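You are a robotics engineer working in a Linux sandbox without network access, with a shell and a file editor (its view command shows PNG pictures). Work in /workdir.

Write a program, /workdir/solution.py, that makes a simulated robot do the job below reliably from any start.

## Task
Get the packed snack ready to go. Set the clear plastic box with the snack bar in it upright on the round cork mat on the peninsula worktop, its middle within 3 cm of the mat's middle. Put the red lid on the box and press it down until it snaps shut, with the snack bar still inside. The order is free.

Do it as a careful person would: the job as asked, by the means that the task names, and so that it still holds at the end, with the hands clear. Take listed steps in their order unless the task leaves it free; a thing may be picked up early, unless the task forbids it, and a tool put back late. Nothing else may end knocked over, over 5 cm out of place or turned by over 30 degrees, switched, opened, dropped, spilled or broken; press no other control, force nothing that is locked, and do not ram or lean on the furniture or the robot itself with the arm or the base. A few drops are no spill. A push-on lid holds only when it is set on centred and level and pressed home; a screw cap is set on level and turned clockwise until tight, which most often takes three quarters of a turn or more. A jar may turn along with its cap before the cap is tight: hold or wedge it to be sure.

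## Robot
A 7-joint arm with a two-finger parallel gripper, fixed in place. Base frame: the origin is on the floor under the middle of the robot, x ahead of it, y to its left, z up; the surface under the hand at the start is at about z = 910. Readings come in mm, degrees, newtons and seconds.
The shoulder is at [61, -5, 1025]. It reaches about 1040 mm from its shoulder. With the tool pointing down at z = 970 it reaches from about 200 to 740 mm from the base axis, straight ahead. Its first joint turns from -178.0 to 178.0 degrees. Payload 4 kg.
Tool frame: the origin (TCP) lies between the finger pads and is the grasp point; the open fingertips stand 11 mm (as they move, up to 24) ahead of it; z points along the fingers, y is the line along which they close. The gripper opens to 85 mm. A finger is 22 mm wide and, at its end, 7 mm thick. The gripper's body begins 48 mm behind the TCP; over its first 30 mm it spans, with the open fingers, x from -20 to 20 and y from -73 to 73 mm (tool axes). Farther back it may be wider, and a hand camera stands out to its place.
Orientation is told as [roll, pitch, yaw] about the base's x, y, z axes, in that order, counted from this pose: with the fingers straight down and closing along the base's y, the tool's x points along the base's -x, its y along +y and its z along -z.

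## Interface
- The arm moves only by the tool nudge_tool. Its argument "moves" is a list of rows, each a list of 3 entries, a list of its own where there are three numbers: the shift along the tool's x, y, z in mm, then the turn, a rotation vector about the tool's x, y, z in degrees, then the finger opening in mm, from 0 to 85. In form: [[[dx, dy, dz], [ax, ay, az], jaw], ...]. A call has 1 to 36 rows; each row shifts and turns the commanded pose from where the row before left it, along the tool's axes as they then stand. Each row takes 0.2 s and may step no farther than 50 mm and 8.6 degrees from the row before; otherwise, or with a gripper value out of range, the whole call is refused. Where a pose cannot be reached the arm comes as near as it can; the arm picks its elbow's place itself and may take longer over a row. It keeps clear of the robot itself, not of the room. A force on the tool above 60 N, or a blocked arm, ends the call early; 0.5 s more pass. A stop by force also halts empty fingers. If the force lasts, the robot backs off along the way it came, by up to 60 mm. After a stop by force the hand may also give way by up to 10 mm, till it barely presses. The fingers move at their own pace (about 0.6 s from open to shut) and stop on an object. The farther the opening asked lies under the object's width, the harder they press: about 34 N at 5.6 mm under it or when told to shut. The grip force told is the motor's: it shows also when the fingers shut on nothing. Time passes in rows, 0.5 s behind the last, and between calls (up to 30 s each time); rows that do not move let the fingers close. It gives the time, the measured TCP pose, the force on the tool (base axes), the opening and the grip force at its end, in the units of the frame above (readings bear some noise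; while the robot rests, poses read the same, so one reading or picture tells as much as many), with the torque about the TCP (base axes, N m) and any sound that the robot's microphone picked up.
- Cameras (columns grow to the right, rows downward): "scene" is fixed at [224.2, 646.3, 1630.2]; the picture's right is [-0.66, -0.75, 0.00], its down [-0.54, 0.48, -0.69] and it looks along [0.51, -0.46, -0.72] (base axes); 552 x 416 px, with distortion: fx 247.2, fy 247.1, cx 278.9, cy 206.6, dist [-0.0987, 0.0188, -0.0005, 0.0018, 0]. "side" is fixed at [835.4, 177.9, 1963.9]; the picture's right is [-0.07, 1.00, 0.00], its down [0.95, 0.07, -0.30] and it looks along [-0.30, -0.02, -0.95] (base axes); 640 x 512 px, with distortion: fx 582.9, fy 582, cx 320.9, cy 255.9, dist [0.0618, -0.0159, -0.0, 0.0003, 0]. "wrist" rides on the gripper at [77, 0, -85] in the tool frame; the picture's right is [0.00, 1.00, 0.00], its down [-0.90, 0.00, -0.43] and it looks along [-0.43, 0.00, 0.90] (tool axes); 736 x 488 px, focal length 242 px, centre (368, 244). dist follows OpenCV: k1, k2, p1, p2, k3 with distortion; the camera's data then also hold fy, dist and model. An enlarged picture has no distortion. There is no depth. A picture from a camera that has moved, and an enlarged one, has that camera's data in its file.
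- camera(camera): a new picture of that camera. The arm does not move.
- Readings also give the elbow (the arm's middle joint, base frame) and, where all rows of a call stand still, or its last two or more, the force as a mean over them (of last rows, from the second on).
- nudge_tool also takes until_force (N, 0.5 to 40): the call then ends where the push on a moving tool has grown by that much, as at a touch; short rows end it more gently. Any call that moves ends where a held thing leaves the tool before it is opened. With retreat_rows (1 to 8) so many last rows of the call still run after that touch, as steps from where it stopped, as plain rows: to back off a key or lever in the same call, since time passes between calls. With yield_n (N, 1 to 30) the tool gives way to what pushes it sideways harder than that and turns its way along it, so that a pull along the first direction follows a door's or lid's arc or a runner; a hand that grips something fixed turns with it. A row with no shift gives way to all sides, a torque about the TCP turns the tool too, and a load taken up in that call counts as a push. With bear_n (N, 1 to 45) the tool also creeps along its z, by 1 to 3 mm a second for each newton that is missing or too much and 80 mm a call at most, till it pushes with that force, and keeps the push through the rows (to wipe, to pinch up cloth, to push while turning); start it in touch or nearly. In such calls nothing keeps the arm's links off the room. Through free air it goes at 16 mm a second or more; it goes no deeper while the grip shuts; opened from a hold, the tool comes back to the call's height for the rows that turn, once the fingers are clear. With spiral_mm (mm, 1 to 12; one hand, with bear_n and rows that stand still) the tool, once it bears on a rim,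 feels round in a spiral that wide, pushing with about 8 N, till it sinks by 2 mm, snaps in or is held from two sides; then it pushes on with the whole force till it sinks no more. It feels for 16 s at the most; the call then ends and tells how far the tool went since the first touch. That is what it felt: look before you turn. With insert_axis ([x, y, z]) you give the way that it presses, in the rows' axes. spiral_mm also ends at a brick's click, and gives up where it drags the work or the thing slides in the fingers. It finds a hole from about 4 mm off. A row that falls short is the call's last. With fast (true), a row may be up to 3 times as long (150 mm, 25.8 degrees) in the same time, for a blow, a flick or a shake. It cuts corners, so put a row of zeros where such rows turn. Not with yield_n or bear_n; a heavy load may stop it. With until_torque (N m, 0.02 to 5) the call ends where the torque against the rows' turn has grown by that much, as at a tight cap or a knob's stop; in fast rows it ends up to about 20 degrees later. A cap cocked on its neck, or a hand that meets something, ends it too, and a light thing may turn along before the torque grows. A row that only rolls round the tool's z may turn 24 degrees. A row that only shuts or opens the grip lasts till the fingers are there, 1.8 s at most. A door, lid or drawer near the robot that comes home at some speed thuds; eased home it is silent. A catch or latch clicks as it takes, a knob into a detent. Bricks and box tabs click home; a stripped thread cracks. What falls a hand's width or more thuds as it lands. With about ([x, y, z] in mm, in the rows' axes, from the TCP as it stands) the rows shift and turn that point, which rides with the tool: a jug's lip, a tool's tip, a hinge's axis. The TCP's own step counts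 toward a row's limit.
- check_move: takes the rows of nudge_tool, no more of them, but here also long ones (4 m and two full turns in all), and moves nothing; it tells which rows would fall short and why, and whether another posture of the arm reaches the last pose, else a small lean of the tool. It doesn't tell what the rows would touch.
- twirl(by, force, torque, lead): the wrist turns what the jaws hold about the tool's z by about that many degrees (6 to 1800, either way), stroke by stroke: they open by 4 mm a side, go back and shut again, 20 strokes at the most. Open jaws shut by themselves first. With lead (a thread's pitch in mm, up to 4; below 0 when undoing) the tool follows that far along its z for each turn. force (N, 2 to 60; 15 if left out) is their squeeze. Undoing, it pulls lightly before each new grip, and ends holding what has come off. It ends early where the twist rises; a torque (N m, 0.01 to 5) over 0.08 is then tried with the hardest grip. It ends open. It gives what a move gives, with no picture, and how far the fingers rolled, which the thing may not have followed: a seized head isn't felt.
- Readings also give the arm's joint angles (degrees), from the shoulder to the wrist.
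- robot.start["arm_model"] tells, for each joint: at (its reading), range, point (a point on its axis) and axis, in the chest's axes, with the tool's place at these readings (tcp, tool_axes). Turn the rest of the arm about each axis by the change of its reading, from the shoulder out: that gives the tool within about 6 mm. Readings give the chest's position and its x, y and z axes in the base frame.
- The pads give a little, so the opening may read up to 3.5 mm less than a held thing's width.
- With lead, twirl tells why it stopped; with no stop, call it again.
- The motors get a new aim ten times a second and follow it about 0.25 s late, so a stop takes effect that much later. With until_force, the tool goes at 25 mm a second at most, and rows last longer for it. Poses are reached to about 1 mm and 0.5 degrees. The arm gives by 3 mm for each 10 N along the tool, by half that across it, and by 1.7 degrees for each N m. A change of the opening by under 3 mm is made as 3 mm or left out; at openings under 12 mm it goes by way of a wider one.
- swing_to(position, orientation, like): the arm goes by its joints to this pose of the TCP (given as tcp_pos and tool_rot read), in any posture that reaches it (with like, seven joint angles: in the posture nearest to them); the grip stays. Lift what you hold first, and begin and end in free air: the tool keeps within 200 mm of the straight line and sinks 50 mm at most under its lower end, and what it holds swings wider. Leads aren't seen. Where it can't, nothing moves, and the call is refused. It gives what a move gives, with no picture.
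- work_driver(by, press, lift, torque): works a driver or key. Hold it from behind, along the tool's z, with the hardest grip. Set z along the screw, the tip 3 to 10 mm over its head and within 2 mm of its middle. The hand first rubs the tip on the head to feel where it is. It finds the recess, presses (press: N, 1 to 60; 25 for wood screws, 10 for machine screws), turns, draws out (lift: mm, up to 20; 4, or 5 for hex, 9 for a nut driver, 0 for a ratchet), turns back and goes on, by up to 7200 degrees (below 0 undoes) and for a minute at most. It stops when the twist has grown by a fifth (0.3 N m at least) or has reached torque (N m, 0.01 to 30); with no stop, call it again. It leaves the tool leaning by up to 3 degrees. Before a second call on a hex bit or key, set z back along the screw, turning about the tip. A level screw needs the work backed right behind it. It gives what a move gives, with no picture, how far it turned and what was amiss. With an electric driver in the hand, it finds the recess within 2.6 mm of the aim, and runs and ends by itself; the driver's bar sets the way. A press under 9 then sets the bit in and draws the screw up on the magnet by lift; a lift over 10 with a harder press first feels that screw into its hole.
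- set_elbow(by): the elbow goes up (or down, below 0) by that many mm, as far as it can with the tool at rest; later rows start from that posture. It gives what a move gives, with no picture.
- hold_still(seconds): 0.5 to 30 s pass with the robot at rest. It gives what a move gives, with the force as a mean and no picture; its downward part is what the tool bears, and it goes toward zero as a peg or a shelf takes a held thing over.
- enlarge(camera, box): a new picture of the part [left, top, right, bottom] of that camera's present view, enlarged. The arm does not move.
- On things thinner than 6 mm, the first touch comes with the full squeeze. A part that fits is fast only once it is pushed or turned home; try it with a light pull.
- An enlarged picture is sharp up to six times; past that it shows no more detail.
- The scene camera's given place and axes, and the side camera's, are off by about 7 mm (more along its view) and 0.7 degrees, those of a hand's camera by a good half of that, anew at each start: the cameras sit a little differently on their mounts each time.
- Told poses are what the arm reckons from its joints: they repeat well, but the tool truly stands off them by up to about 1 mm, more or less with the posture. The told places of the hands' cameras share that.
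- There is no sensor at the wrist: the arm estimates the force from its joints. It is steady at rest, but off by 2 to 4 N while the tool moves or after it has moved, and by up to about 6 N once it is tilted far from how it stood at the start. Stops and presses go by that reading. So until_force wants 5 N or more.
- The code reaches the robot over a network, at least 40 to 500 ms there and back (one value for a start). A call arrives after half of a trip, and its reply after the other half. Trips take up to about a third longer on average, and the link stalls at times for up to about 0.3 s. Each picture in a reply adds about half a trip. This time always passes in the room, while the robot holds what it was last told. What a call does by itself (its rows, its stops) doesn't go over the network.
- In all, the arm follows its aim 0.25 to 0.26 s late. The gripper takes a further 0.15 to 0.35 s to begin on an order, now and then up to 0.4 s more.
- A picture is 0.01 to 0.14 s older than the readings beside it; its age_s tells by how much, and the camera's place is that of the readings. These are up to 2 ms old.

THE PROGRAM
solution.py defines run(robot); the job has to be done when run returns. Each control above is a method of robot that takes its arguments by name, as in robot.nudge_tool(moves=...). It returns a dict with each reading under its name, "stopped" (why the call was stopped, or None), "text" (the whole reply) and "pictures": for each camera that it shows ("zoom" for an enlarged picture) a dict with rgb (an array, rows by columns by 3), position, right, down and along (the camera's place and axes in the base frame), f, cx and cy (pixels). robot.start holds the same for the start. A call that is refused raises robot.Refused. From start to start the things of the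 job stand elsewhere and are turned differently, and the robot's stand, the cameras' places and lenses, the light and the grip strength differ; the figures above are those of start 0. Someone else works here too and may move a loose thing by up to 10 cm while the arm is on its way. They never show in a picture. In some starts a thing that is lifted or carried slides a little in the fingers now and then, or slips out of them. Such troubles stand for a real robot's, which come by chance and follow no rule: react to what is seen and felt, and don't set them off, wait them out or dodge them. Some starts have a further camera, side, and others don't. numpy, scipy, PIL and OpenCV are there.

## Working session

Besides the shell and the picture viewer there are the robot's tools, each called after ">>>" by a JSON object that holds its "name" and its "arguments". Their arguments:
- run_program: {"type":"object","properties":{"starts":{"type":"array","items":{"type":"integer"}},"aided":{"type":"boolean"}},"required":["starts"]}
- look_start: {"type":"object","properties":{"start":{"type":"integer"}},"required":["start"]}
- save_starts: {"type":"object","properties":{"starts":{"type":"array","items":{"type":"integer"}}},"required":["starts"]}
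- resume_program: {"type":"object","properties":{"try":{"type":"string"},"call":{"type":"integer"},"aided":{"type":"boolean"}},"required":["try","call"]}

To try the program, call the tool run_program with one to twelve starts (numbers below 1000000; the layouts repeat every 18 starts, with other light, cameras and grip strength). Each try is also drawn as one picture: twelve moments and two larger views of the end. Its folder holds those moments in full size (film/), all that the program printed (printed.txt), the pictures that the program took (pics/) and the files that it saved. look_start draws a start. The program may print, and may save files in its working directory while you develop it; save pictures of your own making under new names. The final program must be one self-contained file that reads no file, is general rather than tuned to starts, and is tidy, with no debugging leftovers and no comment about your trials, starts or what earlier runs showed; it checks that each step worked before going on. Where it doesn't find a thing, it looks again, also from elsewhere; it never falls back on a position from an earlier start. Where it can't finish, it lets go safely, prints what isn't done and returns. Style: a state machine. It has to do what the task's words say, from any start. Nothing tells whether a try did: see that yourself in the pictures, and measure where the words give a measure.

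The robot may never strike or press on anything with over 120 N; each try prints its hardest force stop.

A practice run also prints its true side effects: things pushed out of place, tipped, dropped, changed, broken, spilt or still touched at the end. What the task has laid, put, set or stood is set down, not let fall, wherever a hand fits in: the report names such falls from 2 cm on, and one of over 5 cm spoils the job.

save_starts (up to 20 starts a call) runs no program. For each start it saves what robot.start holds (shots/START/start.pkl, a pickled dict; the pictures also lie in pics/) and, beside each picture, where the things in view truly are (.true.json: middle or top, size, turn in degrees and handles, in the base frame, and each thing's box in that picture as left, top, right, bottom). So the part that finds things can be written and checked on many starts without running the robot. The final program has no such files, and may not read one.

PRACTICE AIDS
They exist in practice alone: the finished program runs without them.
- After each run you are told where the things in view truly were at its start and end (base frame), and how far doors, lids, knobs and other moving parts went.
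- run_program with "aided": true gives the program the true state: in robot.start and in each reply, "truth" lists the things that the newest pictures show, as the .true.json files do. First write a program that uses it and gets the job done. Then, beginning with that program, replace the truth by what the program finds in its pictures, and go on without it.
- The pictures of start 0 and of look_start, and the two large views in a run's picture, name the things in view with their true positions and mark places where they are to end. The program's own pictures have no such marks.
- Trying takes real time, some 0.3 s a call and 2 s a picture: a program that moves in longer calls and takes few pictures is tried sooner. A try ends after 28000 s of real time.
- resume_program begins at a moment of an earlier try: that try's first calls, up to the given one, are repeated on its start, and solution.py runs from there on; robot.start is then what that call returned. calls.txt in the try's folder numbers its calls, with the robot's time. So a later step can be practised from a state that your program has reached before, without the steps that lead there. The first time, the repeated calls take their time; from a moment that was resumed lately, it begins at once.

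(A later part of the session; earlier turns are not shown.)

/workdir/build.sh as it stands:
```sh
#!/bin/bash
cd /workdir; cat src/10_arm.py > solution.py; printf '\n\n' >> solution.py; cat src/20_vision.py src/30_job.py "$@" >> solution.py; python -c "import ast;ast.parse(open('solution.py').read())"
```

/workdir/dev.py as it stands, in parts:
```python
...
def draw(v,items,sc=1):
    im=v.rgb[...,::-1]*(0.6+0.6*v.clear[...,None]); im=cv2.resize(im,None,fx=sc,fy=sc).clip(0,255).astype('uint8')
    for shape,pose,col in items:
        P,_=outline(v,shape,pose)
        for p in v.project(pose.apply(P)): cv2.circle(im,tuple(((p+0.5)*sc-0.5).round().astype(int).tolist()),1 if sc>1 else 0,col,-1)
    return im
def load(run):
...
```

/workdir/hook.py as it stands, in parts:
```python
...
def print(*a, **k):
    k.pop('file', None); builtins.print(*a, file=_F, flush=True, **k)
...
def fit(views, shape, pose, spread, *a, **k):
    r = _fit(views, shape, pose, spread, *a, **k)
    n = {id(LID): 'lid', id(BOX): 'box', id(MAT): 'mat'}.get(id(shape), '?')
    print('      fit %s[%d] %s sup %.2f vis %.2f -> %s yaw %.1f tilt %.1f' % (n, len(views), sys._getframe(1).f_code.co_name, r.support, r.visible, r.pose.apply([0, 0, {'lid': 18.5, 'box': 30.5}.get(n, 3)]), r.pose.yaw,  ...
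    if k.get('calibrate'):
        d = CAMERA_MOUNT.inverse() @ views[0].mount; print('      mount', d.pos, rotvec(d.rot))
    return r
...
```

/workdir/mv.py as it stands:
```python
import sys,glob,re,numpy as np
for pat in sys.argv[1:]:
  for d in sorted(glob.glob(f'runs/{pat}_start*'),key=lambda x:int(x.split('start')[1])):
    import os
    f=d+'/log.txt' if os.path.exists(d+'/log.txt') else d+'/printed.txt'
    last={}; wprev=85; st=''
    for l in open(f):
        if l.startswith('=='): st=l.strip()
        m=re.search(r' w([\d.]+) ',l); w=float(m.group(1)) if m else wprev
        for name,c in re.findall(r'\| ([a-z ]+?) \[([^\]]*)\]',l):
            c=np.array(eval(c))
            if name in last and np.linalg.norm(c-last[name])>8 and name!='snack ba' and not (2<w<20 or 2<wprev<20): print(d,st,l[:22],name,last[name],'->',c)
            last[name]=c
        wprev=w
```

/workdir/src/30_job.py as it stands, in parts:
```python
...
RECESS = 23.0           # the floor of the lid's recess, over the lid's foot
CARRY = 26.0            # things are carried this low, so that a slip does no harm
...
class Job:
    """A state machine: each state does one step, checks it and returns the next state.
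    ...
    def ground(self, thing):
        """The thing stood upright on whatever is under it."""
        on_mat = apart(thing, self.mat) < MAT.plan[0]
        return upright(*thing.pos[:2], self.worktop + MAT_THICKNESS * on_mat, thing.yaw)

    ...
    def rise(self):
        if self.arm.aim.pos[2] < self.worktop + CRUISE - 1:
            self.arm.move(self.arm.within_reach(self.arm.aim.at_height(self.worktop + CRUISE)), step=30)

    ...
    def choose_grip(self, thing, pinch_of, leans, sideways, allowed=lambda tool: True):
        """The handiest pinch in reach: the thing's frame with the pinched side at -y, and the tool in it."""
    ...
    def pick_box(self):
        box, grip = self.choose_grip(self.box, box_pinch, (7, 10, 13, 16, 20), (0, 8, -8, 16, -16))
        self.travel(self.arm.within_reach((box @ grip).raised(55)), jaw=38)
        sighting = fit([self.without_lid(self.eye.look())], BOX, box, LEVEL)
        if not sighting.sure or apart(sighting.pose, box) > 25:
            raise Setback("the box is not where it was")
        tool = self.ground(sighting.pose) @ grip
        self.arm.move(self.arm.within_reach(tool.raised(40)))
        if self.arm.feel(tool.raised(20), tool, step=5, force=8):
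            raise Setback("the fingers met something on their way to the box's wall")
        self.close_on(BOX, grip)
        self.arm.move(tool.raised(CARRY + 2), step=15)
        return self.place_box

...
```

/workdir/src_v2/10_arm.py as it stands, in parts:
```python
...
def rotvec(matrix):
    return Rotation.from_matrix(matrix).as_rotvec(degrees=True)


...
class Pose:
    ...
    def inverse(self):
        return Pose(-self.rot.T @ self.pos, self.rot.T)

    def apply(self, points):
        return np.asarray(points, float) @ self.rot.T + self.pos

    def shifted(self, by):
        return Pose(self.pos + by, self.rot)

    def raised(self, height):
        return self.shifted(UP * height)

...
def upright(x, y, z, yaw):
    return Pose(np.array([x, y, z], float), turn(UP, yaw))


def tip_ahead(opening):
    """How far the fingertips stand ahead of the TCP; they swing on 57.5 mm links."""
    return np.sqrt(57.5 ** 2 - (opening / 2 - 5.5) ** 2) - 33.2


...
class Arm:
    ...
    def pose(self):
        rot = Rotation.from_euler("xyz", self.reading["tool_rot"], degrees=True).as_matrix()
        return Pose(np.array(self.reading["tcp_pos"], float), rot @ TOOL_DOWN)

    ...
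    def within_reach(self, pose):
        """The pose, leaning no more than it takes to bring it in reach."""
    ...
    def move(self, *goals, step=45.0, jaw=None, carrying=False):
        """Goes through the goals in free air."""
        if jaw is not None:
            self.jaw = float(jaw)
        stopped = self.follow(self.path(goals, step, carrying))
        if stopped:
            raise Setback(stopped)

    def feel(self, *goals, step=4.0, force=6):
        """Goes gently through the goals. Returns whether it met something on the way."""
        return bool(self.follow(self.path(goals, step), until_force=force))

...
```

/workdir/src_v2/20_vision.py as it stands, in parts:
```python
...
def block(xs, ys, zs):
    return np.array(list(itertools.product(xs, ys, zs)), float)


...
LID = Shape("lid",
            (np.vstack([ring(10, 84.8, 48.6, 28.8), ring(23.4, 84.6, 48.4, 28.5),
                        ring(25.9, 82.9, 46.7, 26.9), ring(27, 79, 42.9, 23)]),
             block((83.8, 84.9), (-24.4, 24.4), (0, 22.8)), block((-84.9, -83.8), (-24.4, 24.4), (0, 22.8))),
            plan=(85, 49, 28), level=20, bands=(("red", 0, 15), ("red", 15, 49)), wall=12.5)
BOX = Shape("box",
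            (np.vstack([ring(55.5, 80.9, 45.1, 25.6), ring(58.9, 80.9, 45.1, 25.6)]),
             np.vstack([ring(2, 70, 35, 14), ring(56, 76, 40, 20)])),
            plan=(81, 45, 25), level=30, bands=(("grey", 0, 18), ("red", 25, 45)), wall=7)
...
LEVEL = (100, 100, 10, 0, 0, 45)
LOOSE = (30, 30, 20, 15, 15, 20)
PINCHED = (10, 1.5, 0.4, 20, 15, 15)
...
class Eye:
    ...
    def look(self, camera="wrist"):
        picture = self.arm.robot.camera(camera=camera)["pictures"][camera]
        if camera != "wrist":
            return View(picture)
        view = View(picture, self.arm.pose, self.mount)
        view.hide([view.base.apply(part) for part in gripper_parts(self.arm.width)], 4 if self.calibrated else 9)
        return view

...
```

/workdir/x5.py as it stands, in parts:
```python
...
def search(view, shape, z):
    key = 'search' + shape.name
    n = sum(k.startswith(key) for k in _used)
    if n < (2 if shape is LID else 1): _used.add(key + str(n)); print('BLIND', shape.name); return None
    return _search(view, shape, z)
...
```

```bash
cd /workdir && python rs.py 024 | cut -c1-1200; python mv.py 024; grep -v '^   #' runs/024_start43/log.txt | sed -n 1,70p | cut -c1-200
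```

```text
024_start41  S [BLIND mat] [BLIND lid] [BLIND lid] [BLIND box] f B [box dropped at 8 of 14] g S(t0 z10-27) B b m L l [SLIP] g S(t2 z10-33) m L [SLIP] g S(t2 z10-33) m L l s i P i OFF aside g S m L [SLIP] g S m L l s i P c CENTRE g S(t0 z57-74) i c [OK 1 mm]
024_start42  S [BLIND mat] [BLIND lid] [BLIND lid] [BLIND box] f B [box dropped at 3 of 12] g S(t0 z10-27) B <box 0.77> b m L l ~6° s i P i OFF aside g S(t9 z6-42) m L l s i P c CENTRE g S(t0 z57-74) i c [OK 1 mm]
024_start43  S [BLIND mat] [BLIND lid] [BLIND lid] [BLIND box] f B <box 0.81> [box dropped at 3 of 12] g S(t0 z10-27) B <box 0.66> [box is not where it was] g S(t0 z10-27) B <box 0.65> [box is not where it was]... g S(t0 z10-27) B <box 0.66> [box is not where it was]... g S(t0 z10-27) B <box 0.65> [box is not where it was]... g S(t0 z10-27) B <box 0.66> [box is not where it was]... g S(t0 z10-27) B <box 0.65> [box is not where it was] g S(t0 z10-27) B <box 0.66> [box is not where it was]... g S(t0 z10-27) B <box 0.67> [box is not where it was] g [box is not on mat's middle and lid is not snapped shut.]
024_start44  S [BLIND mat] [BLIND lid] [BLIND lid] [BLIND box] f B [box dropped at 5 of 11] g S(t0 z10-27) B b <box 0.33> ~12° <box 0.35> m L l ~9° s i P i OFF aside g S m L l s i P c CENTRE g S(t0 z57-74) i c [OK 1 mm]
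024_start45  S [BLIND mat] [BLIND lid] [BLIND lid] [BLIND box] f B [box dropped at 0 of 11] g S(t0 z10-27) B b m L l ~5° s i P i OFF aside g S m L l s i P c CENTRE g S(t0 z57-74) i c [OK 1 mm]
024_start46  S [BLIND mat] [BLIND lid] [BLIND lid] [BLIND box] f B [box dropped at 6 of 12] g S(t0 z10-27) B b m L l s i P i OFF aside g S(t2 z10-33) m L l s i P c CENTRE g S(t0 z57-74) i c [OK 1 mm]
024_start47  S [BLIND mat] [BLIND lid] [BLIND lid] [BLIND box] f B [box dropped at 7 of 13] g S(t0 z10-27) B b m L l [SLIP] g S(t2 z10-33) m L l ~8° s i P i OFF aside g S(t10 z6-40) m L [SLIP] g S(t9 z6-39) m L [SLIP] g S(t8 z7-38) m L l <lid 0.31> <lid 0.72> <lid 0.71> [lid is not in fingers as it should be] g [SLIP] g S(t12 z5-42) m L l [SLIP] g S(t18 z46-92) i OFF aside g S(t2 z10-33) m L l [SLIP] g S(t2 z10-33) m L l s [lid does not go into its seat] aside g [SLIP] g S(t10 z6-40) m L l [SLIP] g S(t10 z55-88) i OFF aside g S(t12 z5-43) m L [fingers missed lid's wall] g S m L l s [SLIP] g S(t10 z55-88) i OFF aside g S(t12 z5-43) m L [SLIP] g S m L l [SLIP] g S i m L [SLIP] g S i m L l s i P c CENTRE g S(t0 z57-74) i c [OK 0 mm]
024_start48  S [BLIND mat] [BLIND lid] [BLIND lid] [BLIND box] f B [box dropped at 5 of 12] g S(t0 z10-27) B b <box 0.43> <box 0.45> ~11° m L l <lid 0.24> ~17° [SLIP] g S(t0 z10-27) m L l s i P i OFF aside g S m L l [SLIP] g S m L l s i P c CENTRE g S(t0 z57-74) i c [OK 1 mm]
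runs/024_start41 == pick_lid    #73 nudge t164.7 [5 lid [ 589. -228.  931.] -> [ 597. -227.  933.]
== survey
BLIND mat
      fit mat[1] search sup 1.00 vis 0.74 -> [613.3  35.  923.5] yaw -1.0 tilt 0.0
BLIND lid
BLIND lid
      fit lid[1] search sup 0.99 vis 1.00 -> [ 464.4 -248.   938.1] yaw 89.9 tilt 0.0
BLIND box
      fit box[1] search sup 1.00 vis 1.00 -> [459.2 373.8 951.3] yaw 89.9 tilt 0.0
== feel_worktop
== plan
== pick_box
      fit box[1] pick_box sup 1.00 vis 0.83 -> [454.5 371.5 949.1] yaw -90.0 tilt 0.0
      fit box[1] see_held sup 0.81 vis 0.62 -> [462.3 371.8 962. ] yaw -91.0 tilt 12.9
      fit box[1] see_held sup 1.00 vis 0.57 -> [447.4 371.3 977.7] yaw -89.9 tilt 0.5
      in hand change [-0.2 -6.4  8.8] [-0.1 -0.3 -0. ]
place_box: box dropped at 3 of 12
== let_go
== survey
      fit mat[1] search sup 0.90 vis 1.00 -> [609.6  35.3 924. ] yaw -0.1 tilt 0.0
      fit lid[1] search sup 0.99 vis 0.85 -> [ 457.9 -247.5  935.1] yaw 90.2 tilt 0.0
      fit box[1] search sup 1.00 vis 1.00 -> [547.5 234.9 951.2] yaw 114.4 tilt 0.0
== plan
== pick_box
      fit box[1] pick_box sup 0.66 vis 0.73 -> [542.4 228.3 951. ] yaw -67.3 tilt 0.0
pick_box: the box is not where it was
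== let_go
== survey
      fit mat[1] search sup 0.90 vis 1.00 -> [608.9  35.  923.4] yaw -0.8 tilt 0.0
      fit lid[1] search sup 0.99 vis 0.85 -> [ 457.2 -247.6  934.8] yaw 89.8 tilt 0.0
      fit box[1] search sup 1.00 vis 1.00 -> [547.5 234.6 950.9] yaw 114.3 tilt 0.0
== plan
== pick_box
      fit box[1] pick_box sup 0.65 vis 0.71 -> [542.3 228.7 951.4] yaw -67.2 tilt 0.0
pick_box: the box is not where it was
== let_go
== survey
      fit mat[1] search sup 0.90 vis 1.00 -> [609.9  34.9 924.7] yaw -0.4 tilt 0.0
      fit lid[1] search sup 0.97 vis 0.86 -> [ 458.4 -247.9  935.9] yaw 89.8 tilt 0.0
      fit box[1] search sup 1.00 vis 1.00 -> [548.  234.9 951.2] yaw 114.4 tilt 0.0
== plan
== pick_box
      fit box[1] pick_box sup 0.65 vis 0.72 -> [542.4 228.6 951.3] yaw -67.3 tilt 0.0
pick_box: the box is not where it was
== let_go
== survey
      fit mat[1] search sup 0.90 vis 1.00 -> [609.9  34.8 923.7] yaw 0.4 tilt 0.0
      fit lid[1] search sup 0.99 vis 0.85 -> [ 458.  -248.   934.8] yaw 89.9 tilt 0.0
      fit box[1] search sup 1.00 vis 1.00 -> [548.1 234.7 950.6] yaw 114.3 tilt 0.0
== plan
== pick_box
      fit box[1] pick_box sup 0.65 vis 0.72 -> [542.3 228.8 951.7] yaw -67.2 tilt 0.0
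pick_box: the box is not where it was
== let_go
== survey
      fit mat[1] search sup 0.90 vis 1.00 -> [609.5  35.1 923.4] yaw 0.5 tilt 0.0
      fit lid[1] search sup 1.00 vis 0.84 -> [ 457.9 -247.8  934.5] yaw 89.9 tilt 0.0
      fit box[1] search sup 1.00 vis 1.00 -> [547.7 234.9 950.7] yaw 114.3 tilt 0.0
== plan
== pick_box
      fit box[1] pick_box sup 0.65 vis 0.70 -> [542.4 228.6 951.5] yaw -67.2 tilt 0.0
pick_box: the box is not where it was
== let_go
== survey
      fit mat[1] search sup 0.91 vis 1.00 -> [609.5  35.2 923.9] yaw 0.3 tilt 0.0
      fit lid[1] search sup 1.00 vis 0.84 -> [ 457.8 -248.1  934.4] yaw 89.8 tilt 0.0
      fit box[1] search sup 1.00 vis 1.00 -> [547.7 234.9 951.1] yaw 114.3 tilt 0.0
== plan
== pick_box
      fit box[1] pick_box sup 0.66 vis 0.72 -> [542.8 228.  950.8] yaw -67.3 tilt 0.0
pick_box: the box is not where it was
```

```bash
cd /workdir && grep -n -A14 'box dropped' runs/024_start43/log.txt | cut -c1-260 | head -30; grep -B6 'box dropped' runs/024_start43/log.txt | cut -c1-330; ls runs/024_start43/pics | head -20
```

```text
39:place_box: box dropped at 3 of 12
40-== let_go
41-   #24 nudge t48.2 [534.8, 170.1, 951.9] q[ 10  28 -16  90  12  57  62] w30.0 Fz1.1 stopped in row 13: the force on the tool changed by as much    | food box [549.0, 228.0, 945.0] y111.0 t2 z[911.0, 979.0] | snack ba [546.0, 233.0, 930.0] y110.0 t11 z[914.0
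42-   #25 nudge t49.8 [534.0, 169.8, 951.1] q[ 10  28 -16  90  12  57  62] w56.0 Fz0.2    | food box [549.0, 228.0, 945.0] y113.0 t4 z[909.0, 980.0] | snack ba [547.0, 232.0, 928.0] y116.0 t4 z[914.0, 943.0]
43-   #26 nudge t51.4 [533.0, 169.6, 1045.7] q[  9  23 -18  79  10  72  65] w56.0 Fz-1.3   
44-== survey
45-   #27 nudge t52.8 [533.2, 169.7, 1045.3] q[  9  23 -18  79  10  72  65] w85.3 Fz-1.0   
46-   #28 swing t57.1 [439.9, 59.7, 1280.9] q[ 7 -2 -5 69  4 91 -2] w85.3 Fz-1.8   
47-   #29 camera ['taken'] 
48-      fit mat[1] search sup 0.90 vis 1.00 -> [609.6  35.3 924. ] yaw -0.1 tilt 0.0
49-      fit lid[1] search sup 0.99 vis 0.85 -> [ 457.9 -247.5  935.1] yaw 90.2 tilt 0.0
50-      fit box[1] search sup 1.00 vis 1.00 -> [547.5 234.9 951.2] yaw 114.4 tilt 0.0
51-== plan
52-== pick_box
53-   #30 nudge t63.2 [508.9, 217.7, 1024.5] q[ 16  23 -14  83   6  68  84] w38.4 Fz-1.3   
   #21 nudge t42.1 [411.6, 370.9, 997.4] q[ 38  28 -18  81  15  69  31] w7.1 Fz-2.3    | food box [453.0, 369.0, 968.0] y90.0 t1 z[937.0, 999.0] | snack ba [452.0, 369.0, 952.0] y91.0 t1 z[942.0, 963.0]
   #22 camera ['taken'] 
      fit box[1] see_held sup 0.81 vis 0.62 -> [462.3 371.8 962. ] yaw -91.0 tilt 12.9
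      fit box[1] see_held sup 1.00 vis 0.57 -> [447.4 371.3 977.7] yaw -89.9 tilt 0.5
      in hand change [-0.2 -6.4  8.8] [-0.1 -0.3 -0. ]
   #23 nudge t44.8 [534.3, 168.9, 992.3] q[  9  26 -17  86  10  64  64] w30.0 Fz-0.5    | food box [548.0, 229.0, 945.0] y114.0 t3 z[909.0, 980.0] | snack ba [546.0, 233.0, 928.0] y110.0 t3 z[914.0, 943.0]
place_box: box dropped at 3 of 12
000_scene.json
000_scene.png
000_side.json
000_side.png
000_wrist.json
000_wrist.png
004_wrist.json
004_wrist.png
005_scene.json
005_scene.png
007_wrist.json
007_wrist.png
008_scene.json
008_scene.png
010_wrist.json
010_wrist.png
011_scene.json
011_scene.png
013_wrist.json
013_wrist.png
```

```bash
cd /workdir && grep -n -B3 'slipped out' runs/024_start47/log.txt | grep -v '^--' | grep -v 'fit \|in hand' | sed -e 's/q\[[^]]*\]//' | cut -c1-230
```

```text
94-   #56 nudge t97.9 [416.1, -87.1, 979.7]  w0.0 Fz-0.8 stopped in row 5: the held thing left the tool; the commande   | lid [450.0, -163.0, 931.0] y94.0 t2 z[920.0, 943.0]
95:bring_lid: the thing slipped out of the fingers
200-   #117 nudge t204.2 [401.7, -38.9, 949.6]  w44.4 Fz-1.6   
201-   #118 nudge t205.6 [401.9, -38.9, 950.0]  w12.4 Fz-0.8    | lid [456.0, -44.0, 933.0] y84.0 t12 z[915.0, 951.0]
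202-   #119 nudge t206.7 [402.7, -38.8, 976.2]  w0.0 Fz-0.8 stopped in row 2: the held thing left the tool; the commande   | lid [455.0, -44.0, 933.0] y84.0 t9 z[916.0, 949.0]
203:pick_lid: the thing slipped out of the fingers
232-   #135 nudge t236.6 [403.9, -39.1, 951.4]  w44.4 Fz-0.6    | lid [456.0, -44.0, 933.0] y85.0 t9 z[916.0, 949.0]
233-   #136 nudge t238.0 [404.0, -39.2, 951.4]  w12.0 Fz-0.5    | lid [453.0, -44.0, 934.0] y85.0 t13 z[914.0, 953.0]
234-   #137 nudge t239.2 [403.6, -38.6, 977.0]  w0.0 Fz-1.1 stopped in row 2: the held thing left the tool; the commande   | lid [450.0, -42.0, 932.0] y85.0 t8 z[917.0, 948.0]
235:pick_lid: the thing slipped out of the fingers
276-bring_lid: the lid is not in the fingers as it should be
277-== let_go
278-   #159 nudge t272.8 [419.2, -38.3, 980.5]  w0.0 Fz0.9 stopped in row 1: the held thing left the tool; the commande   | lid [464.0, -42.0, 934.0] y84.0 t7 z[920.0, 949.0]
279:let_go: the thing slipped out of the fingers
320-   #181 nudge t307.6 [546.0, -51.0, 1032.3]  w0.0 Fz-1.9 stopped in row 6: the held thing left the tool; the commande   | lid [558.0, -54.0, 979.0] y82.0 t18 z[956.0, 1002.0]
321:bring_lid: the thing slipped out of the fingers
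379-   #215 nudge t367.8 [409.2, -142.8, 980.7]  w0.0 Fz-0.8 stopped in row 5: the held thing left the tool; the commande   | lid [440.0, -219.0, 931.0] y85.0 t2 z[920.0, 943.0]
380:bring_lid: the thing slipped out of the fingers
433-   #242 nudge t415.8 [414.3, -37.8, 982.0]  w12.0 Fz0.9    | lid [461.0, -43.0, 954.0] y83.0 t2 z[944.0, 965.0]
434-== let_go
435-   #243 nudge t418.4 [416.2, -37.8, 954.0]  w0.0 Fz3.5 stopped in row 10: the held thing left the tool; the command   | lid [455.0, -42.0, 937.0] y84.0 t23 z[910.0, 963.0]
436:let_go: the thing slipped out of the fingers
477-   #265 nudge t454.3 [549.2, -53.3, 1032.6]  w0.0 Fz0.0 stopped in row 6: the held thing left the tool; the commande   | lid [587.0, -57.0, 981.0] y83.0 t10 z[965.0, 998.0]
478:bring_lid: the thing slipped out of the fingers
577-   #320 nudge t553.7 [545.8, -52.1, 1021.8]  w0.0 Fz1.2 stopped in row 9: the held thing left the tool; the commande   | lid [586.0, -57.0, 981.0] y84.0 t10 z[965.0, 998.0]
578:seat_lid: the thing slipped out of the fingers
628-   #349 nudge t610.8 [407.3, -37.5, 942.4]  w44.4 Fz1.6 stopped in row 10: the force on the tool changed by as much   
629-   #350 nudge t611.6 [407.7, -36.4, 949.7]  w44.4 Fz-2.7   
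630-   #351 nudge t613.2 [407.8, -36.4, 949.8]  w0.0 Fz-1.2 stopped in row 1: the held thing left the tool; the commande   | lid [470.0, -42.0, 936.0] y87.0 t16 z[913.0, 958.0]
631:pick_lid: the thing slipped out of the fingers
672-   #373 nudge t651.8 [519.6, -51.2, 1033.6]  w0.0 Fz-2.2 stopped in row 6: the held thing left the tool; the commande   | food box [594.0, -58.0, 946.0] y83.0 t0 z[916.0, 977.0] | lid [493.0, -52.0, 934.0] y90.0 t0 z[926.0, 94
673:bring_lid: the thing slipped out of the fingers
712-   #396 nudge t694.1 [440.7, -51.1, 958.3]  w44.4 Fz-2.7   
713-   #397 nudge t695.5 [440.8, -51.1, 958.3]  w12.9 Fz-2.7    | lid [491.0, -52.0, 936.0] y90.0 t4 z[924.0, 948.0]
714-   #398 nudge t696.7 [440.7, -52.0, 984.1]  w0.0 Fz-2.1 stopped in row 3: the held thing left the tool; the commande   | lid [490.0, -53.0, 934.0] y90.0 t0 z[926.0, 943.0]
715:pick_lid: the thing slipped out of the fingers
```

```bash
cd /workdir && awk '/== pick_lid|== lift_lid_off/{p=1} /== let_go|== inspect_lid/{p=0} p' runs/024_start47/log.txt | sed -e 's/q\[[^]]*\]//' -e 's/| food box[^|]*//' -e 's/| snack[^|]*//' -e 's/; the commande//' -e 's/the force on the tool changed by as much/TOUCH/' | grep -v camera | cut -c1-170 | sed -n 1,150p
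```

```text
== pick_lid
   #48 nudge t88.5 [411.7, -273.2, 1025.9]  w44.4 Fz1.3   
      fit lid[1] pick_lid sup 1.00 vis 0.83 -> [ 459.1 -268.8  929. ] yaw -89.7 tilt 1.1
   #50 nudge t89.7 [407.8, -268.8, 966.7]  w44.4 Fz1.1   
   #51 nudge t92.5 [408.3, -269.1, 945.2]  w44.9 Fz2.7 stopped in row 11: TOUCH   
   #52 nudge t93.3 [408.0, -268.6, 952.6]  w44.4 Fz-0.2   
   #53 nudge t95.0 [408.1, -268.7, 952.4]  w12.9 Fz-0.3    | lid [458.0, -269.0, 930.0] y90.0 t4 z[918.0, 943.0]
   #54 nudge t96.2 [409.1, -269.1, 979.3]  w12.9 Fz-1.2    | lid [459.0, -269.0, 957.0] y90.0 t5 z[945.0, 970.0]
== bring_lid
      fit lid[1] see_held sup 0.99 vis 0.68 -> [ 458.7 -269.4  957.2] yaw -89.7 tilt 4.7
      in hand change [0.4 0.  2.8] [3.6 0.1 0.1]
   #56 nudge t97.9 [416.1, -87.1, 979.7]  w0.0 Fz-0.8 stopped in row 5: the held thing left the tool   | lid [450.0, -163.0, 931.0] y94.0 t2 z[920.0, 943.0]
bring_lid: the thing slipped out of the fingers
== pick_lid
   #68 nudge t126.4 [398.5, -171.9, 1025.1]  w43.9 Fz2.3   
      fit lid[1] pick_lid sup 1.00 vis 0.89 -> [ 448.6 -163.2  931.7] yaw -85.7 tilt 2.7
   #70 nudge t127.6 [397.5, -168.8, 968.1]  w43.9 Fz2.8   
   #71 nudge t130.7 [398.1, -168.6, 945.8]  w43.9 Fz3.4 stopped in row 12: TOUCH    | lid [450.0, -163.0, 933.0] y96.0 t11 z[915.0, 951.0]
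   #72 nudge t131.4 [397.6, -167.8, 952.5]  w43.9 Fz-2.4    | lid [454.0, -163.0, 931.0] y97.0 t2 z[920.0, 943.0]
   #73 nudge t132.6 [397.7, -167.9, 952.5]  w12.4 Fz-2.4    | lid [448.0, -165.0, 933.0] y94.0 t11 z[916.0, 951.0]
   #74 nudge t133.8 [398.0, -167.7, 978.8]  w12.4 Fz-3.1    | lid [449.0, -164.0, 960.0] y94.0 t11 z[942.0, 977.0]
== bring_lid
      fit lid[1] see_held sup 0.97 vis 0.69 -> [ 448.  -164.6  960.3] yaw -86.4 tilt 9.4
      in hand change [2.2 2.2 6.5] [ 8.3 -2.4 -0.5]
   #76 nudge t135.5 [420.1, -39.9, 981.2]  w12.4 Fz0.8    | lid [467.0, -45.0, 954.0] y84.0 t2 z[944.0, 964.0]
      fit lid[1] see_held sup 0.96 vis 0.69 -> [466.3 -45.  954.7] yaw -96.2 tilt 0.1
      in hand change [-0.   0.1  0. ] [0.  0.2 0. ]
      fit box[1] bring_lid sup 0.91 vis 0.54 -> [585.9 -59.3 946.6] yaw -96.0 tilt 0.0
   #78 nudge t137.6 [541.4, -54.4, 1030.7]  w12.4 Fz-0.8    | lid [588.0, -59.0, 1004.0] y84.0 t1 z[994.0, 1013.0]
== seat_lid
      fit lid[1] see_held sup 0.97 vis 0.69 -> [ 587.5  -59.5 1004.2] yaw -96.2 tilt 0.2
      in hand change [-0.1 -0.   0.1] [0.1 0.  0.1]
   #80 nudge t141.4 [540.1, -52.5, 1008.3]  w12.0 Fz-0.1    | lid [589.0, -58.0, 986.0] y84.0 t7 z[971.0, 1001.0] 
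   #81 nudge t142.8 [540.7, -52.8, 1004.2]  w12.0 Fz2.3 stopped in row 4: TOUCH a   | lid [588.0, -58.0, 981.0] y84.0 t7 z[965.0, 997.0] 
      fit lid[1] see_held sup 0.96 vis 0.69 -> [587.5 -58.1 982. ] yaw -96.4 tilt 5.5
      in hand change [-0.5  1.5  3.1] [4.  1.  0.1]
   #83 nudge t144.6 [540.8, -52.8, 1004.1]  w38.0 Fz1.8    | lid [590.0, -57.0, 977.0] y83.0 t0 z[968.0, 985.0]
== lift_lid_off
   #97 nudge t166.6 [532.7, -51.2, 1026.2]  w30.4 Fz2.1   
   #98 nudge t168.2 [540.5, -51.8, 1002.4]  w30.4 Fz2.3   
   #99 nudge t169.6 [540.4, -51.6, 1002.4]  w13.1 Fz1.8    | lid [589.0, -57.0, 977.0] y83.0 t0 z[968.0, 985.0]
== put_lid_aside
   #100 nudge t172.1 [407.9, -39.6, 979.8]  w13.1 Fz0.3    | lid [458.0, -45.0, 955.0] y84.0 t1 z[945.0, 964.0]
== pick_lid
   #113 nudge t199.3 [406.3, -42.6, 1029.7]  w44.4 Fz0.8   
      fit lid[1] pick_lid sup 1.00 vis 0.89 -> [456.7 -44.3 933.4] yaw -95.7 tilt 10.7
   #115 nudge t200.7 [402.3, -39.5, 960.7]  w44.4 Fz1.5   
   #116 nudge t203.4 [402.6, -39.2, 942.0]  w44.4 Fz0.4 stopped in row 10: TOUCH   
   #117 nudge t204.2 [401.7, -38.9, 949.6]  w44.4 Fz-1.6   
   #118 nudge t205.6 [401.9, -38.9, 950.0]  w12.4 Fz-0.8    | lid [456.0, -44.0, 933.0] y84.0 t12 z[915.0, 951.0]
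   #119 nudge t206.7 [402.7, -38.8, 976.2]  w0.0 Fz-0.8 stopped in row 2: the held thing left the tool   | lid [455.0, -44.0, 933.0] y84.0 t9 z[916.0, 949.0]
pick_lid: the thing slipped out of the fingers
== pick_lid
   #131 nudge t231.9 [408.6, -41.3, 1032.1]  w44.4 Fz1.5   
      fit lid[1] pick_lid sup 1.00 vis 0.89 -> [453.8 -43.5 933.5] yaw -95.4 tilt 10.5
   #133 nudge t233.3 [404.4, -38.7, 965.1]  w44.4 Fz0.7   
   #134 nudge t235.8 [404.6, -39.2, 947.2]  w44.9 Fz1.1 stopped in row 10: TOUCH    | lid [455.0, -44.0, 933.0] y85.0 t11 z[915.0, 951.0]
   #135 nudge t236.6 [403.9, -39.1, 951.4]  w44.4 Fz-0.6    | lid [456.0, -44.0, 933.0] y85.0 t9 z[916.0, 949.0]
   #136 nudge t238.0 [404.0, -39.2, 951.4]  w12.0 Fz-0.5    | lid [453.0, -44.0, 934.0] y85.0 t13 z[914.0, 953.0]
   #137 nudge t239.2 [403.6, -38.6, 977.0]  w0.0 Fz-1.1 stopped in row 2: the held thing left the tool   | lid [450.0, -42.0, 932.0] y85.0 t8 z[917.0, 948.0]
pick_lid: the thing slipped out of the fingers
== pick_lid
   #149 nudge t263.5 [399.2, -39.9, 1030.9]  w44.9 Fz1.8   
      fit lid[1] pick_lid sup 1.00 vis 0.89 -> [448.9 -42.  931.9] yaw -95.2 tilt 9.7
   #151 nudge t264.9 [395.0, -36.9, 961.0]  w44.9 Fz1.6   
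   #152 nudge t267.5 [395.8, -37.4, 941.6]  w44.9 Fz1.6 stopped in row 10: TOUCH   
   #153 nudge t268.3 [394.9, -36.8, 948.8]  w44.9 Fz-2.3   
   #154 nudge t269.7 [394.7, -36.9, 948.8]  w12.9 Fz-1.7    | lid [448.0, -42.0, 933.0] y84.0 t11 z[915.0, 950.0]
   #155 nudge t271.0 [395.2, -36.5, 975.7]  w12.9 Fz0.0    | lid [448.0, -42.0, 960.0] y84.0 t11 z[941.0, 978.0]
== bring_lid
      fit lid[1] see_held sup 0.99 vis 0.69 -> [448.  -41.7 959.6] yaw -95.4 tilt 10.9
      in hand change [ 0.5 -0.6  0.6] [ 0.8 -0.7  0. ]
   #157 nudge t272.1 [419.6, -38.4, 980.8]  w3.2 Fz0.9    | lid [458.0, -41.0, 936.0] y84.0 t22 z[910.0, 962.0]
      fit lid[1] see_held sup 0.31 vis 0.66 -> [467.  -41.7 945.6] yaw -98.4 tilt 12.9
      fit lid[1] see_held sup 0.72 vis 0.66 -> [459.  -40.2 950.6] yaw -98.0 tilt 6.2
      fit lid[1] see_held sup 0.71 vis 0.66 -> [459.1 -40.2 950.6] yaw -98.0 tilt 6.2
bring_lid: the lid is not in the fingers as it should be
== pick_lid
   #171 nudge t297.0 [416.6, -38.4, 1032.9]  w44.4 Fz0.7   
      fit lid[1] pick_lid sup 1.00 vis 0.88 -> [461.1 -41.3 934.5] yaw -95.3 tilt 13.4
   #173 nudge t298.4 [411.1, -36.8, 963.0]  w44.4 Fz0.6   
   #174 nudge t300.9 [410.8, -36.5, 945.1]  w44.9 Fz0.6 stopped in row 10: TOUCH    | lid [463.0, -41.0, 934.0] y85.0 t14 z[914.0, 954.0]
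   #175 nudge t301.8 [410.9, -36.4, 949.7]  w44.4 Fz-0.7    | lid [463.0, -41.0, 934.0] y85.0 t13 z[914.0, 954.0]
   #176 nudge t303.2 [410.9, -36.3, 949.6]  w12.0 Fz-0.7    | lid [461.0, -42.0, 935.0] y85.0 t16 z[913.0, 957.0]
   #177 nudge t304.2 [410.8, -37.1, 975.9]  w12.0 Fz-2.4    | lid [461.0, -42.0, 961.0] y85.0 t16 z[939.0, 983.0]
== bring_lid
      fit lid[1] see_held sup 0.99 vis 0.65 -> [460.9 -42.5 960.9] yaw -94.8 tilt 15.8
      in hand change [1.  1.1 2.1] [ 2.8 -0.3  0.6]
   #179 nudge t305.5 [424.4, -37.3, 982.5]  w12.0 Fz-0.9    | lid [468.0, -44.0, 954.0] y83.0 t0 z[946.0, 963.0]
      fit lid[1] see_held sup 0.99 vis 0.65 -> [468.3 -43.5 954.5] yaw -96.4 tilt 0.2
      in hand change [0.  0.  0.1] [ 0.2  0.  -0. ]
      fit box[1] bring_lid sup 0.97 vis 0.32 -> [590.3 -56.  946.6] yaw -98.2 tilt 0.0
   #181 nudge t307.6 [546.0, -51.0, 1032.3]  w0.0 Fz-1.9 stopped in row 6: the held thing left the tool   | lid [558.0, -54.0, 979.0] y82.0 t18 z[956.0, 1002.0]
bring_lid: the thing slipped out of the fingers
== lift_lid_off
   #191 nudge t327.8 [598.4, -60.4, 1041.0]  w29.9 Fz0.8   
   #192 nudge t329.4 [598.1, -60.0, 1014.9]  w29.9 Fz-0.2   
   #193 nudge t330.8 [598.2, -60.1, 1016.7]  w13.6 Fz0.4    | lid [558.0, -54.0, 979.0] y82.0 t17 z[957.0, 1001.0]
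== put_lid_aside
   #194 nudge t334.3 [575.8, -262.1, 974.2]  w13.6 Fz-1.4    | lid [527.0, -257.0, 949.0] y84.0 t1 z[939.0, 959.0]
== pick_lid
   #207 nudge t358.9 [477.8, -251.9, 1023.5]  w43.7 Fz-0.2   
      fit lid[1] pick_lid sup 1.00 vis 0.81 -> [ 525.1 -255.2  931.2] yaw -96.9 tilt 2.0
   #209 nudge t360.1 [474.9, -249.9, 966.9]  w43.7 Fz0.5   
   #210 nudge t362.8 [474.9, -250.3, 948.4]  w43.9 Fz2.2 stopped in row 10: TOUCH   
   #211 nudge t363.5 [474.4, -249.6, 954.9]  w43.9 Fz-0.2   
   #212 nudge t364.9 [473.9, -249.1, 954.7]  w12.9 Fz0.9    | lid [524.0, -255.0, 934.0] y83.0 t6 z[918.0, 950.0]
   #213 nudge t366.1 [474.5, -250.0, 981.8]  w12.9 Fz-1.8    | lid [525.0, -255.0, 961.0] y83.0 t6 z[945.0, 976.0]
== bring_lid
      fit lid[1] see_held sup 0.99 vis 0.67 -> [ 523.9 -254.8  960.1] yaw -96.8 tilt 5.4
      in hand change [-0.4  0.3  3.2] [ 4.1 -0.3  0.1]
   #215 nudge t367.8 [409.2, -142.8, 980.7]  w0.0 Fz-0.8 stopped in row 5: the held thing left the tool   | lid [440.0, -219.0, 931.0] y85.0 t2 z[920.0, 943.0]
bring_lid: the thing slipped out of the fingers
== pick_lid
   #227 nudge t395.6 [391.1, -218.9, 1023.9]  w43.9 Fz1.6   
      fit lid[1] pick_lid sup 1.00 vis 0.80 -> [ 438.6 -218.5  931.3] yaw -95.1 tilt 2.4
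   #229 nudge t396.7 [387.9, -215.2, 967.2]  w43.9 Fz0.2   
   #230 nudge t399.5 [388.7, -215.1, 946.1]  w44.4 Fz2.7 stopped in row 11: TOUCH    | lid [438.0, -218.0, 932.0] y85.0 t8 z[917.0, 947.0]
   #231 nudge t400.3 [387.1, -213.9, 953.0]  w43.9 Fz0.1    | lid [441.0, -219.0, 931.0] y85.0 t2 z[920.0, 943.0]
   #232 nudge t401.5 [387.1, -214.2, 953.8]  w12.4 Fz0.7    | lid [438.0, -220.0, 932.0] y84.0 t7 z[917.0, 947.0]
   #233 nudge t402.7 [388.1, -215.0, 980.2]  w12.4 Fz-0.7    | lid [439.0, -221.0, 958.0] y84.0 t7 z[943.0, 973.0]
== bring_lid
      fit lid[1] see_held sup 0.95 vis 0.69 -> [ 438.  -219.8  958.8] yaw -96.1 tilt 5.6
      in hand change [1.7 0.6 3. ] [ 4.  -2.4 -0.6]
   #235 nudge t405.1 [420.8, -39.3, 980.6]  w12.4 Fz-2.0    | lid [469.0, -45.0, 954.0] y84.0 t2 z[943.0, 965.0]
      fit lid[1] see_held sup 0.95 vis 0.69 -> [468.5 -44.1 954.6] yaw -96.6 tilt 0.2
      in hand change [ 0.1  0.1 -0. ] [-0.   0.1 -0.1]
      fit box[1] bring_lid sup 0.84 vis 0.65 -> [588.1 -57.2 946.6] yaw -95.7 tilt 0.0
   #237 nudge t407.2 [541.4, -53.0, 1030.2]  w12.4 Fz0.6    | lid [590.0, -59.0, 1003.0] y84.0 t2 z[993.0, 1014.0]
== seat_lid
      fit lid[1] see_held sup 0.95 vis 0.69 -> [ 589.2  -58.  1004.1] yaw -96.6 tilt 0.1
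      in hand change [-0.   0.1  0. ] [0.  0.1 0.1]
   #239 nudge t411.0 [540.4, -51.5, 1007.9]  w12.0 Fz-0.9    | lid [591.0, -58.0, 988.0] y84.0 t11 z[970.0, 1007.0] 
   #240 nudge t412.4 [541.6, -51.8, 1003.4]  w12.0 Fz0.5 stopped in row 4: TOUCH a   | lid [591.0, -58.0, 982.0] y83.0 t9 z[966.0, 998.0]
      fit lid[1] see_held sup 0.96 vis 0.69 -> [590.4 -57.1 982.8] yaw -96.7 tilt 7.0
      in hand change [0.1 1.9 3.9] [ 5.  -0.2 -0.2]
seat_lid: the lid does not go into its seat
== put_lid_aside
   #242 nudge t415.8 [414.3, -37.8, 982.0]  w12.0 Fz0.9    | lid [461.0, -43.0, 954.0] y83.0 t2 z[944.0, 965.0]
== pick_lid
   #255 nudge t442.9 [412.7, -39.8, 1032.7]  w43.7 Fz0.0   
      fit lid[1] pick_lid sup 1.00 vis 0.89 -> [456.1 -42.  934. ] yaw -95.1 tilt 11.8
   #257 nudge t444.3 [407.0, -38.7, 963.7]  w43.7 Fz1.1   
   #258 nudge t446.7 [406.3, -38.1, 946.6]  w43.9 Fz1.0 stopped in row 9: TOUCH a   | lid [458.0, -42.0, 933.0] y85.0 t12 z[915.0, 951.0]
   #259 nudge t447.7 [405.6, -37.6, 950.4]  w43.7 Fz-1.3    | lid [458.0, -42.0, 933.0] y85.0 t11 z[915.0, 950.0]
   #260 nudge t449.1 [406.0, -38.0, 950.7]  w12.0 Fz-0.5    | lid [456.0, -42.0, 935.0] y85.0 t16 z[914.0, 957.0]
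   #261 nudge t450.4 [406.1, -38.0, 977.2]  w12.0 Fz-1.8    | lid [456.0, -42.0, 962.0] y85.0 t16 z[940.0, 983.0]
== bring_lid
      fit lid[1] see_held sup 0.99 vis 0.66 -> [455.6 -42.1 962. ] yaw -94.6 tilt 15.8
      in hand change [0.  1.3 3.1] [ 4.  -0.4  0.5]
```

```bash
cd /workdir && cat dev.py; cat x2.py; grep -n -A3 '== pick_box' runs/024_start43/log.txt | sed -n 6,10p | cut -c1-200
```

```text
import pickle,sys,json,time,glob
exec(open('src/10_arm.py').read()); exec(open('src/20_vision.py').read())
np.set_printoptions(suppress=True,precision=2,linewidth=170)
def wview(pic,tool,width,mount=CAMERA_MOUNT):
    v=View(pic,tool,mount); v.hide([tool.apply(p) for p in gripper_parts(width)],8); return v
def toolpose(r):
    return Pose(np.array(r['tcp_pos'],float),Rotation.from_euler("xyz", r["tool_rot"], degrees=True).as_matrix()@TOOL_DOWN)
def draw(v,items,sc=1):
    im=v.rgb[...,::-1]*(0.6+0.6*v.clear[...,None]); im=cv2.resize(im,None,fx=sc,fy=sc).clip(0,255).astype('uint8')
    for shape,pose,col in items:
        P,_=outline(v,shape,pose)
        for p in v.project(pose.apply(P)): cv2.circle(im,tuple(((p+0.5)*sc-0.5).round().astype(int).tolist()),1 if sc>1 else 0,col,-1)
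    return im
def load(run):
    import os
    L=pickle.load(open(f'runs/{run}/log.pkl','rb')); out={}
    F=[f[:-4] for f in sorted(glob.glob(f'runs/{run}/pics/*.png')) if not os.path.basename(f).startswith('000')]
    assert len(F)==len(L),(len(F),len(L))
    for d,f in zip(L,F):
        pic=json.load(open(f+'.json')); pic['rgb']=cv2.imread(f+'.png')[...,::-1]
        if d['cam']=='wrist':
            v=View(pic,toolpose(d),Pose(*d['mount'])); v.hide([v.base.apply(p) for p in gripper_parts(d['width'])],4)
        else: v=View(pic)
        v.truth={t['name']:t for t in d['truth'] or []}; v.width=d['width']
        out[d['n']]=v
    return out

def _exp(self):
    import random
    rnd = random.Random(int(self.lid.pos[0]))
    home = None
    for trial in range(42):
        lean = rnd.choice((10, 18, 26)); dy = rnd.choice((-2, 0, 2)); dz = rnd.choice((-1.5, -0.5, 0.5)); dyaw = rnd.choice((0, 2.5)); twice = rnd.choice((0, 1))
        try:
            lid, grip = self.choose_grip(self.ground(self.lid), lid_pinch, (lean,), (0,))
            self.arm.move(self.arm.within_reach((lid @ grip).raised(70)), jaw=44)
            s = fit([self.eye.look()], LID, lid, LOOSE, (25, 10, 4, 3))
            lid = self.ground(s.pose); home = home or lid
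            lid = adjusted(lid, (0, dy, 0, 0, 0, dyaw), about=(0, -42, 0))
            tool = lid @ grip
            self.arm.move(tool.raised(12), step=30)
            self.arm.feel(tool.raised(-22), step=2.5, force=5)
            tips = self.arm.pose.apply(block((-11, 11), (-self.arm.width / 2, self.arm.width / 2), (tip_ahead(self.arm.width),)))
            felt = tips[np.argsort(lid.inverse().apply(tips)[:, 1])[2:]][:, 2].min() - RECESS
            tool = lid.at_height(felt + dz) @ grip
            self.arm.move(tool); self.arm.grip(0)
            if twice: self.arm.grip(22); self.arm.grip(0)
            self.grip = self.first_grip = grip
            out = 'T lean %d dy %d dz %.1f yaw %.1f twice %d felt %.1f w %.1f' % (lean, dy, dz, dyaw, twice, felt, self.arm.width)
            def inhand():
                s = fit([self.eye.look()], LID, self.arm.pose @ grip.inverse(), PINCHED, (45, 20, 8, 3), about=grip.apply((0, 0, 22)))
                d = grip @ self.arm.pose.inverse() @ s.pose
                return ' | %.2f %s w%.1f' % (s.support, rotvec(d.rot), self.arm.width)
            out += inhand()
            try:
                self.arm.move(tool.raised(15), step=13)
                self.arm.move(tool.raised(15).shifted(np.array([0, -45, 0])), tool.raised(15).shifted(np.array([0, 20, 0])), (home @ grip).raised(15))
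                self.arm.take(self.arm.robot.hold_still(seconds=8))
                out += inhand()
                self.arm.feel((home @ grip).raised(0))
                self.lid = home
            except Setback as e:
                out += ' LOST'
                self.lid = s.pose
            print(out)
            self.arm.grip(44)
            if 'LOST' in out:
                self.arm.move(self.arm.aim.raised(100)); self.lid = search(self.eye.look(), LID, 910)
        except Setback as e:
            print('T setback', e); self.arm.grip(44); self.arm.move(self.arm.aim.raised(100)); self.lid = search(self.eye.look(), LID, 910)
    return None
_pl = Job.pick_lid
def pick_lid(self):
    self.rise(); return _exp(self)
Job.pick_lid = pick_lid
52:== pick_box
53-   #30 nudge t63.2 [508.9, 217.7, 1024.5] q[ 16  23 -14  83   6  68  84] w38.4 Fz-1.3   
54-   #31 camera ['taken'] 
55-      fit box[1] pick_box sup 0.66 vis 0.73 -> [542.4 228.3 951. ] yaw -67.3 tilt 0.0
--
```

```bash
cd /workdir && cat > t1.py <<'E'
exec(open('dev.py').read())
V=load('024_start43'); v=V[31]
g=upright(547.5,234.9,910,114.4)
ims=[]
for sp in (LEVEL,LOOSE):
    s=fit([v],BOX,g,sp); print(s.support,s.visible,s.pose.apply((0,0,30.5)),s.pose.tilt)
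    ims.append(draw(v,[(BOX,s.pose,(0,255,0))]))
cv2.imwrite('o.png',np.hstack(ims))
E
python t1.py
```

```text
0.6963350785340314 0.8451327433628318 [542.35 228.29 951.38] 0.0
0.9947916666666666 0.8347826086956521 [543.17 226.7  952.93] 4.097377964646808
```

View /workdir/o.png

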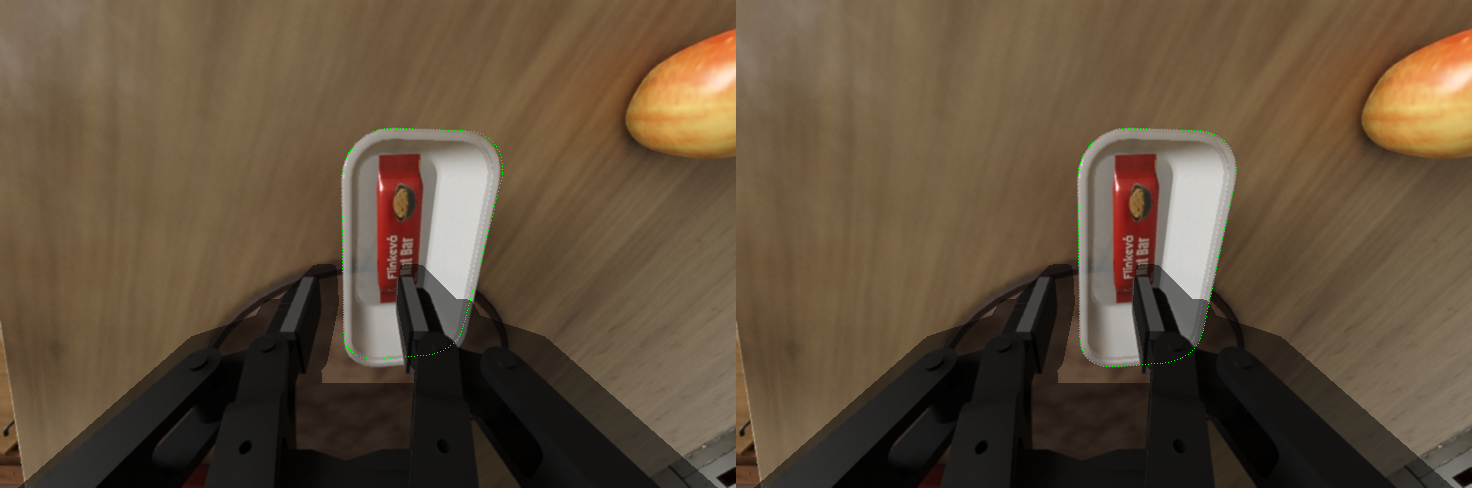

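```bash
cd /workdir && sed -i 's/sighting = fit(\[self.without_lid(self.eye.look())\], BOX, box, LEVEL)/sighting = fit([self.without_lid(self.eye.look())], BOX, box, LOOSE)/' src/30_job.py && cat > x2.py <<'E'
def _exp(self):
    import random
    rnd = random.Random(int(self.lid.pos[0]))
    home = None
    for trial in range(60):
        lean = (10, 18, 26)[trial % 3]; dz = (-2.0, -1.0, 0.0, 1.0)[trial % 4]; jaw = 0 if trial % 5 < 3 else 10.5
        try:
            lid, grip = self.choose_grip(self.ground(self.lid), lid_pinch, (lean,), (0,))
            self.arm.move(self.arm.within_reach((lid @ grip).raised(70)), jaw=44)
            s = fit([self.eye.look()], LID, lid, LOOSE, (25, 10, 4, 3))
            lid = s.pose; home = home or self.ground(lid)
            self.arm.move((lid @ grip).raised(12), step=30)
            self.arm.feel((lid @ grip).raised(-22), step=2.5, force=5)
            half = self.arm.width / 2
            tips = (lid.inverse() @ self.arm.pose).apply(block((-11, 11), (-half, half), (tip_ahead(self.arm.width),)))
            off = tips[np.argsort(tips[:, 1])[2:], 2].min() - RECESS
            tool = lid.raised(off + dz) @ grip
            self.arm.move(tool); self.arm.grip(jaw)
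            self.grip = self.first_grip = grip
            out = 'T lean %d dz %.1f jaw %.1f off %.1f w %.1f F %.1f' % (lean, dz, jaw, off, self.arm.width, self.arm.reading['gripper_force'])
            def inhand():
                s = fit([self.eye.look()], LID, self.arm.pose @ grip.inverse(), PINCHED, (45, 20, 8, 3), about=grip.apply((0, 0, 22)))
                d = grip @ self.arm.pose.inverse() @ s.pose
                return ' | %.2f %s w%.1f' % (s.support, rotvec(d.rot), self.arm.width)
            try:
                st = 'lift'; self.arm.move(tool.raised(CARRY), step=13)
                out += inhand()
                st = 'carry'; self.arm.move(tool.raised(CARRY).shifted(np.array([0, -90, 0])), tool.raised(CARRY + 40).shifted(np.array([0, -45, 0])), (home @ grip).raised(CARRY))
                out += inhand()
                st = 'down'; self.arm.feel((home @ grip).raised(0))
                self.lid = home
            except Setback as e:
                out += ' LOST ' + st
                self.lid = s.pose
            print(out)
            self.arm.grip(44)
            if 'LOST' in out:
                self.arm.move(self.arm.aim.raised(100)); self.lid = search(self.eye.look(), LID, 910) or self.lid
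        except Setback as e:
            print('T setback', e); self.arm.grip(44); self.arm.move(self.arm.aim.raised(100)); self.lid = search(self.eye.look(), LID, 910) or self.lid
    return None
_pl = Job.pick_lid
def pick_lid(self):
    self.rise(); return _exp(self)
Job.pick_lid = pick_lid
E
./build.sh hook.py x2.py
```

```text
(no output)
```

>>> {"name": "run_program", "arguments": {"starts": [47,41], "aided": true}}

```text
start 47: the program ran to its end; ended at 879 s after 725 calls; force stops 0; side effects: none; picture: runs/025_start47/film.png
truly, at the start (base frame, mm): food box middle [460.0, 351.0, 940.0], turned 90.0 degrees; round place mat middle [626.0, -54.0, 913.0], turned 87.0 degrees; snack bar middle [460.0, 351.0, 924.0], turned 90.0 degrees; lid middle [460.0, -269.0, 928.0], turned 90.0 degrees
truly, at the end (base frame, mm): food box middle [627.0, -59.0, 946.0], turned 84.0 degrees; round place mat middle [626.0, -54.0, 913.0], turned 87.0 degrees; lid middle [460.0, -268.0, 928.0], turned 90.0 degrees; snack bar middle [635.0, -60.0, 930.0], turned 83.0 degrees
NOT DONE

start 41: the program ran to its end; ended at 1284 s after 723 calls; force stops 0; side effects: none; picture: runs/025_start41/film.png
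truly, at the start (base frame, mm): food box middle [560.0, 318.0, 940.0], turned 90.0 degrees; round place mat middle [750.0, -82.0, 913.0], turned 100.0 degrees; snack bar middle [560.0, 318.0, 924.0], turned 90.0 degrees
truly, at the end (base frame, mm): food box middle [747.0, -85.0, 946.0], turned 84.0 degrees; round place mat middle [750.0, -82.0, 913.0], turned 100.0 degrees; lid middle [562.0, -302.0, 928.0], turned 90.0 degrees; snack bar middle [747.0, -84.0, 930.0], turned 84.0 degrees
NOT DONE
```

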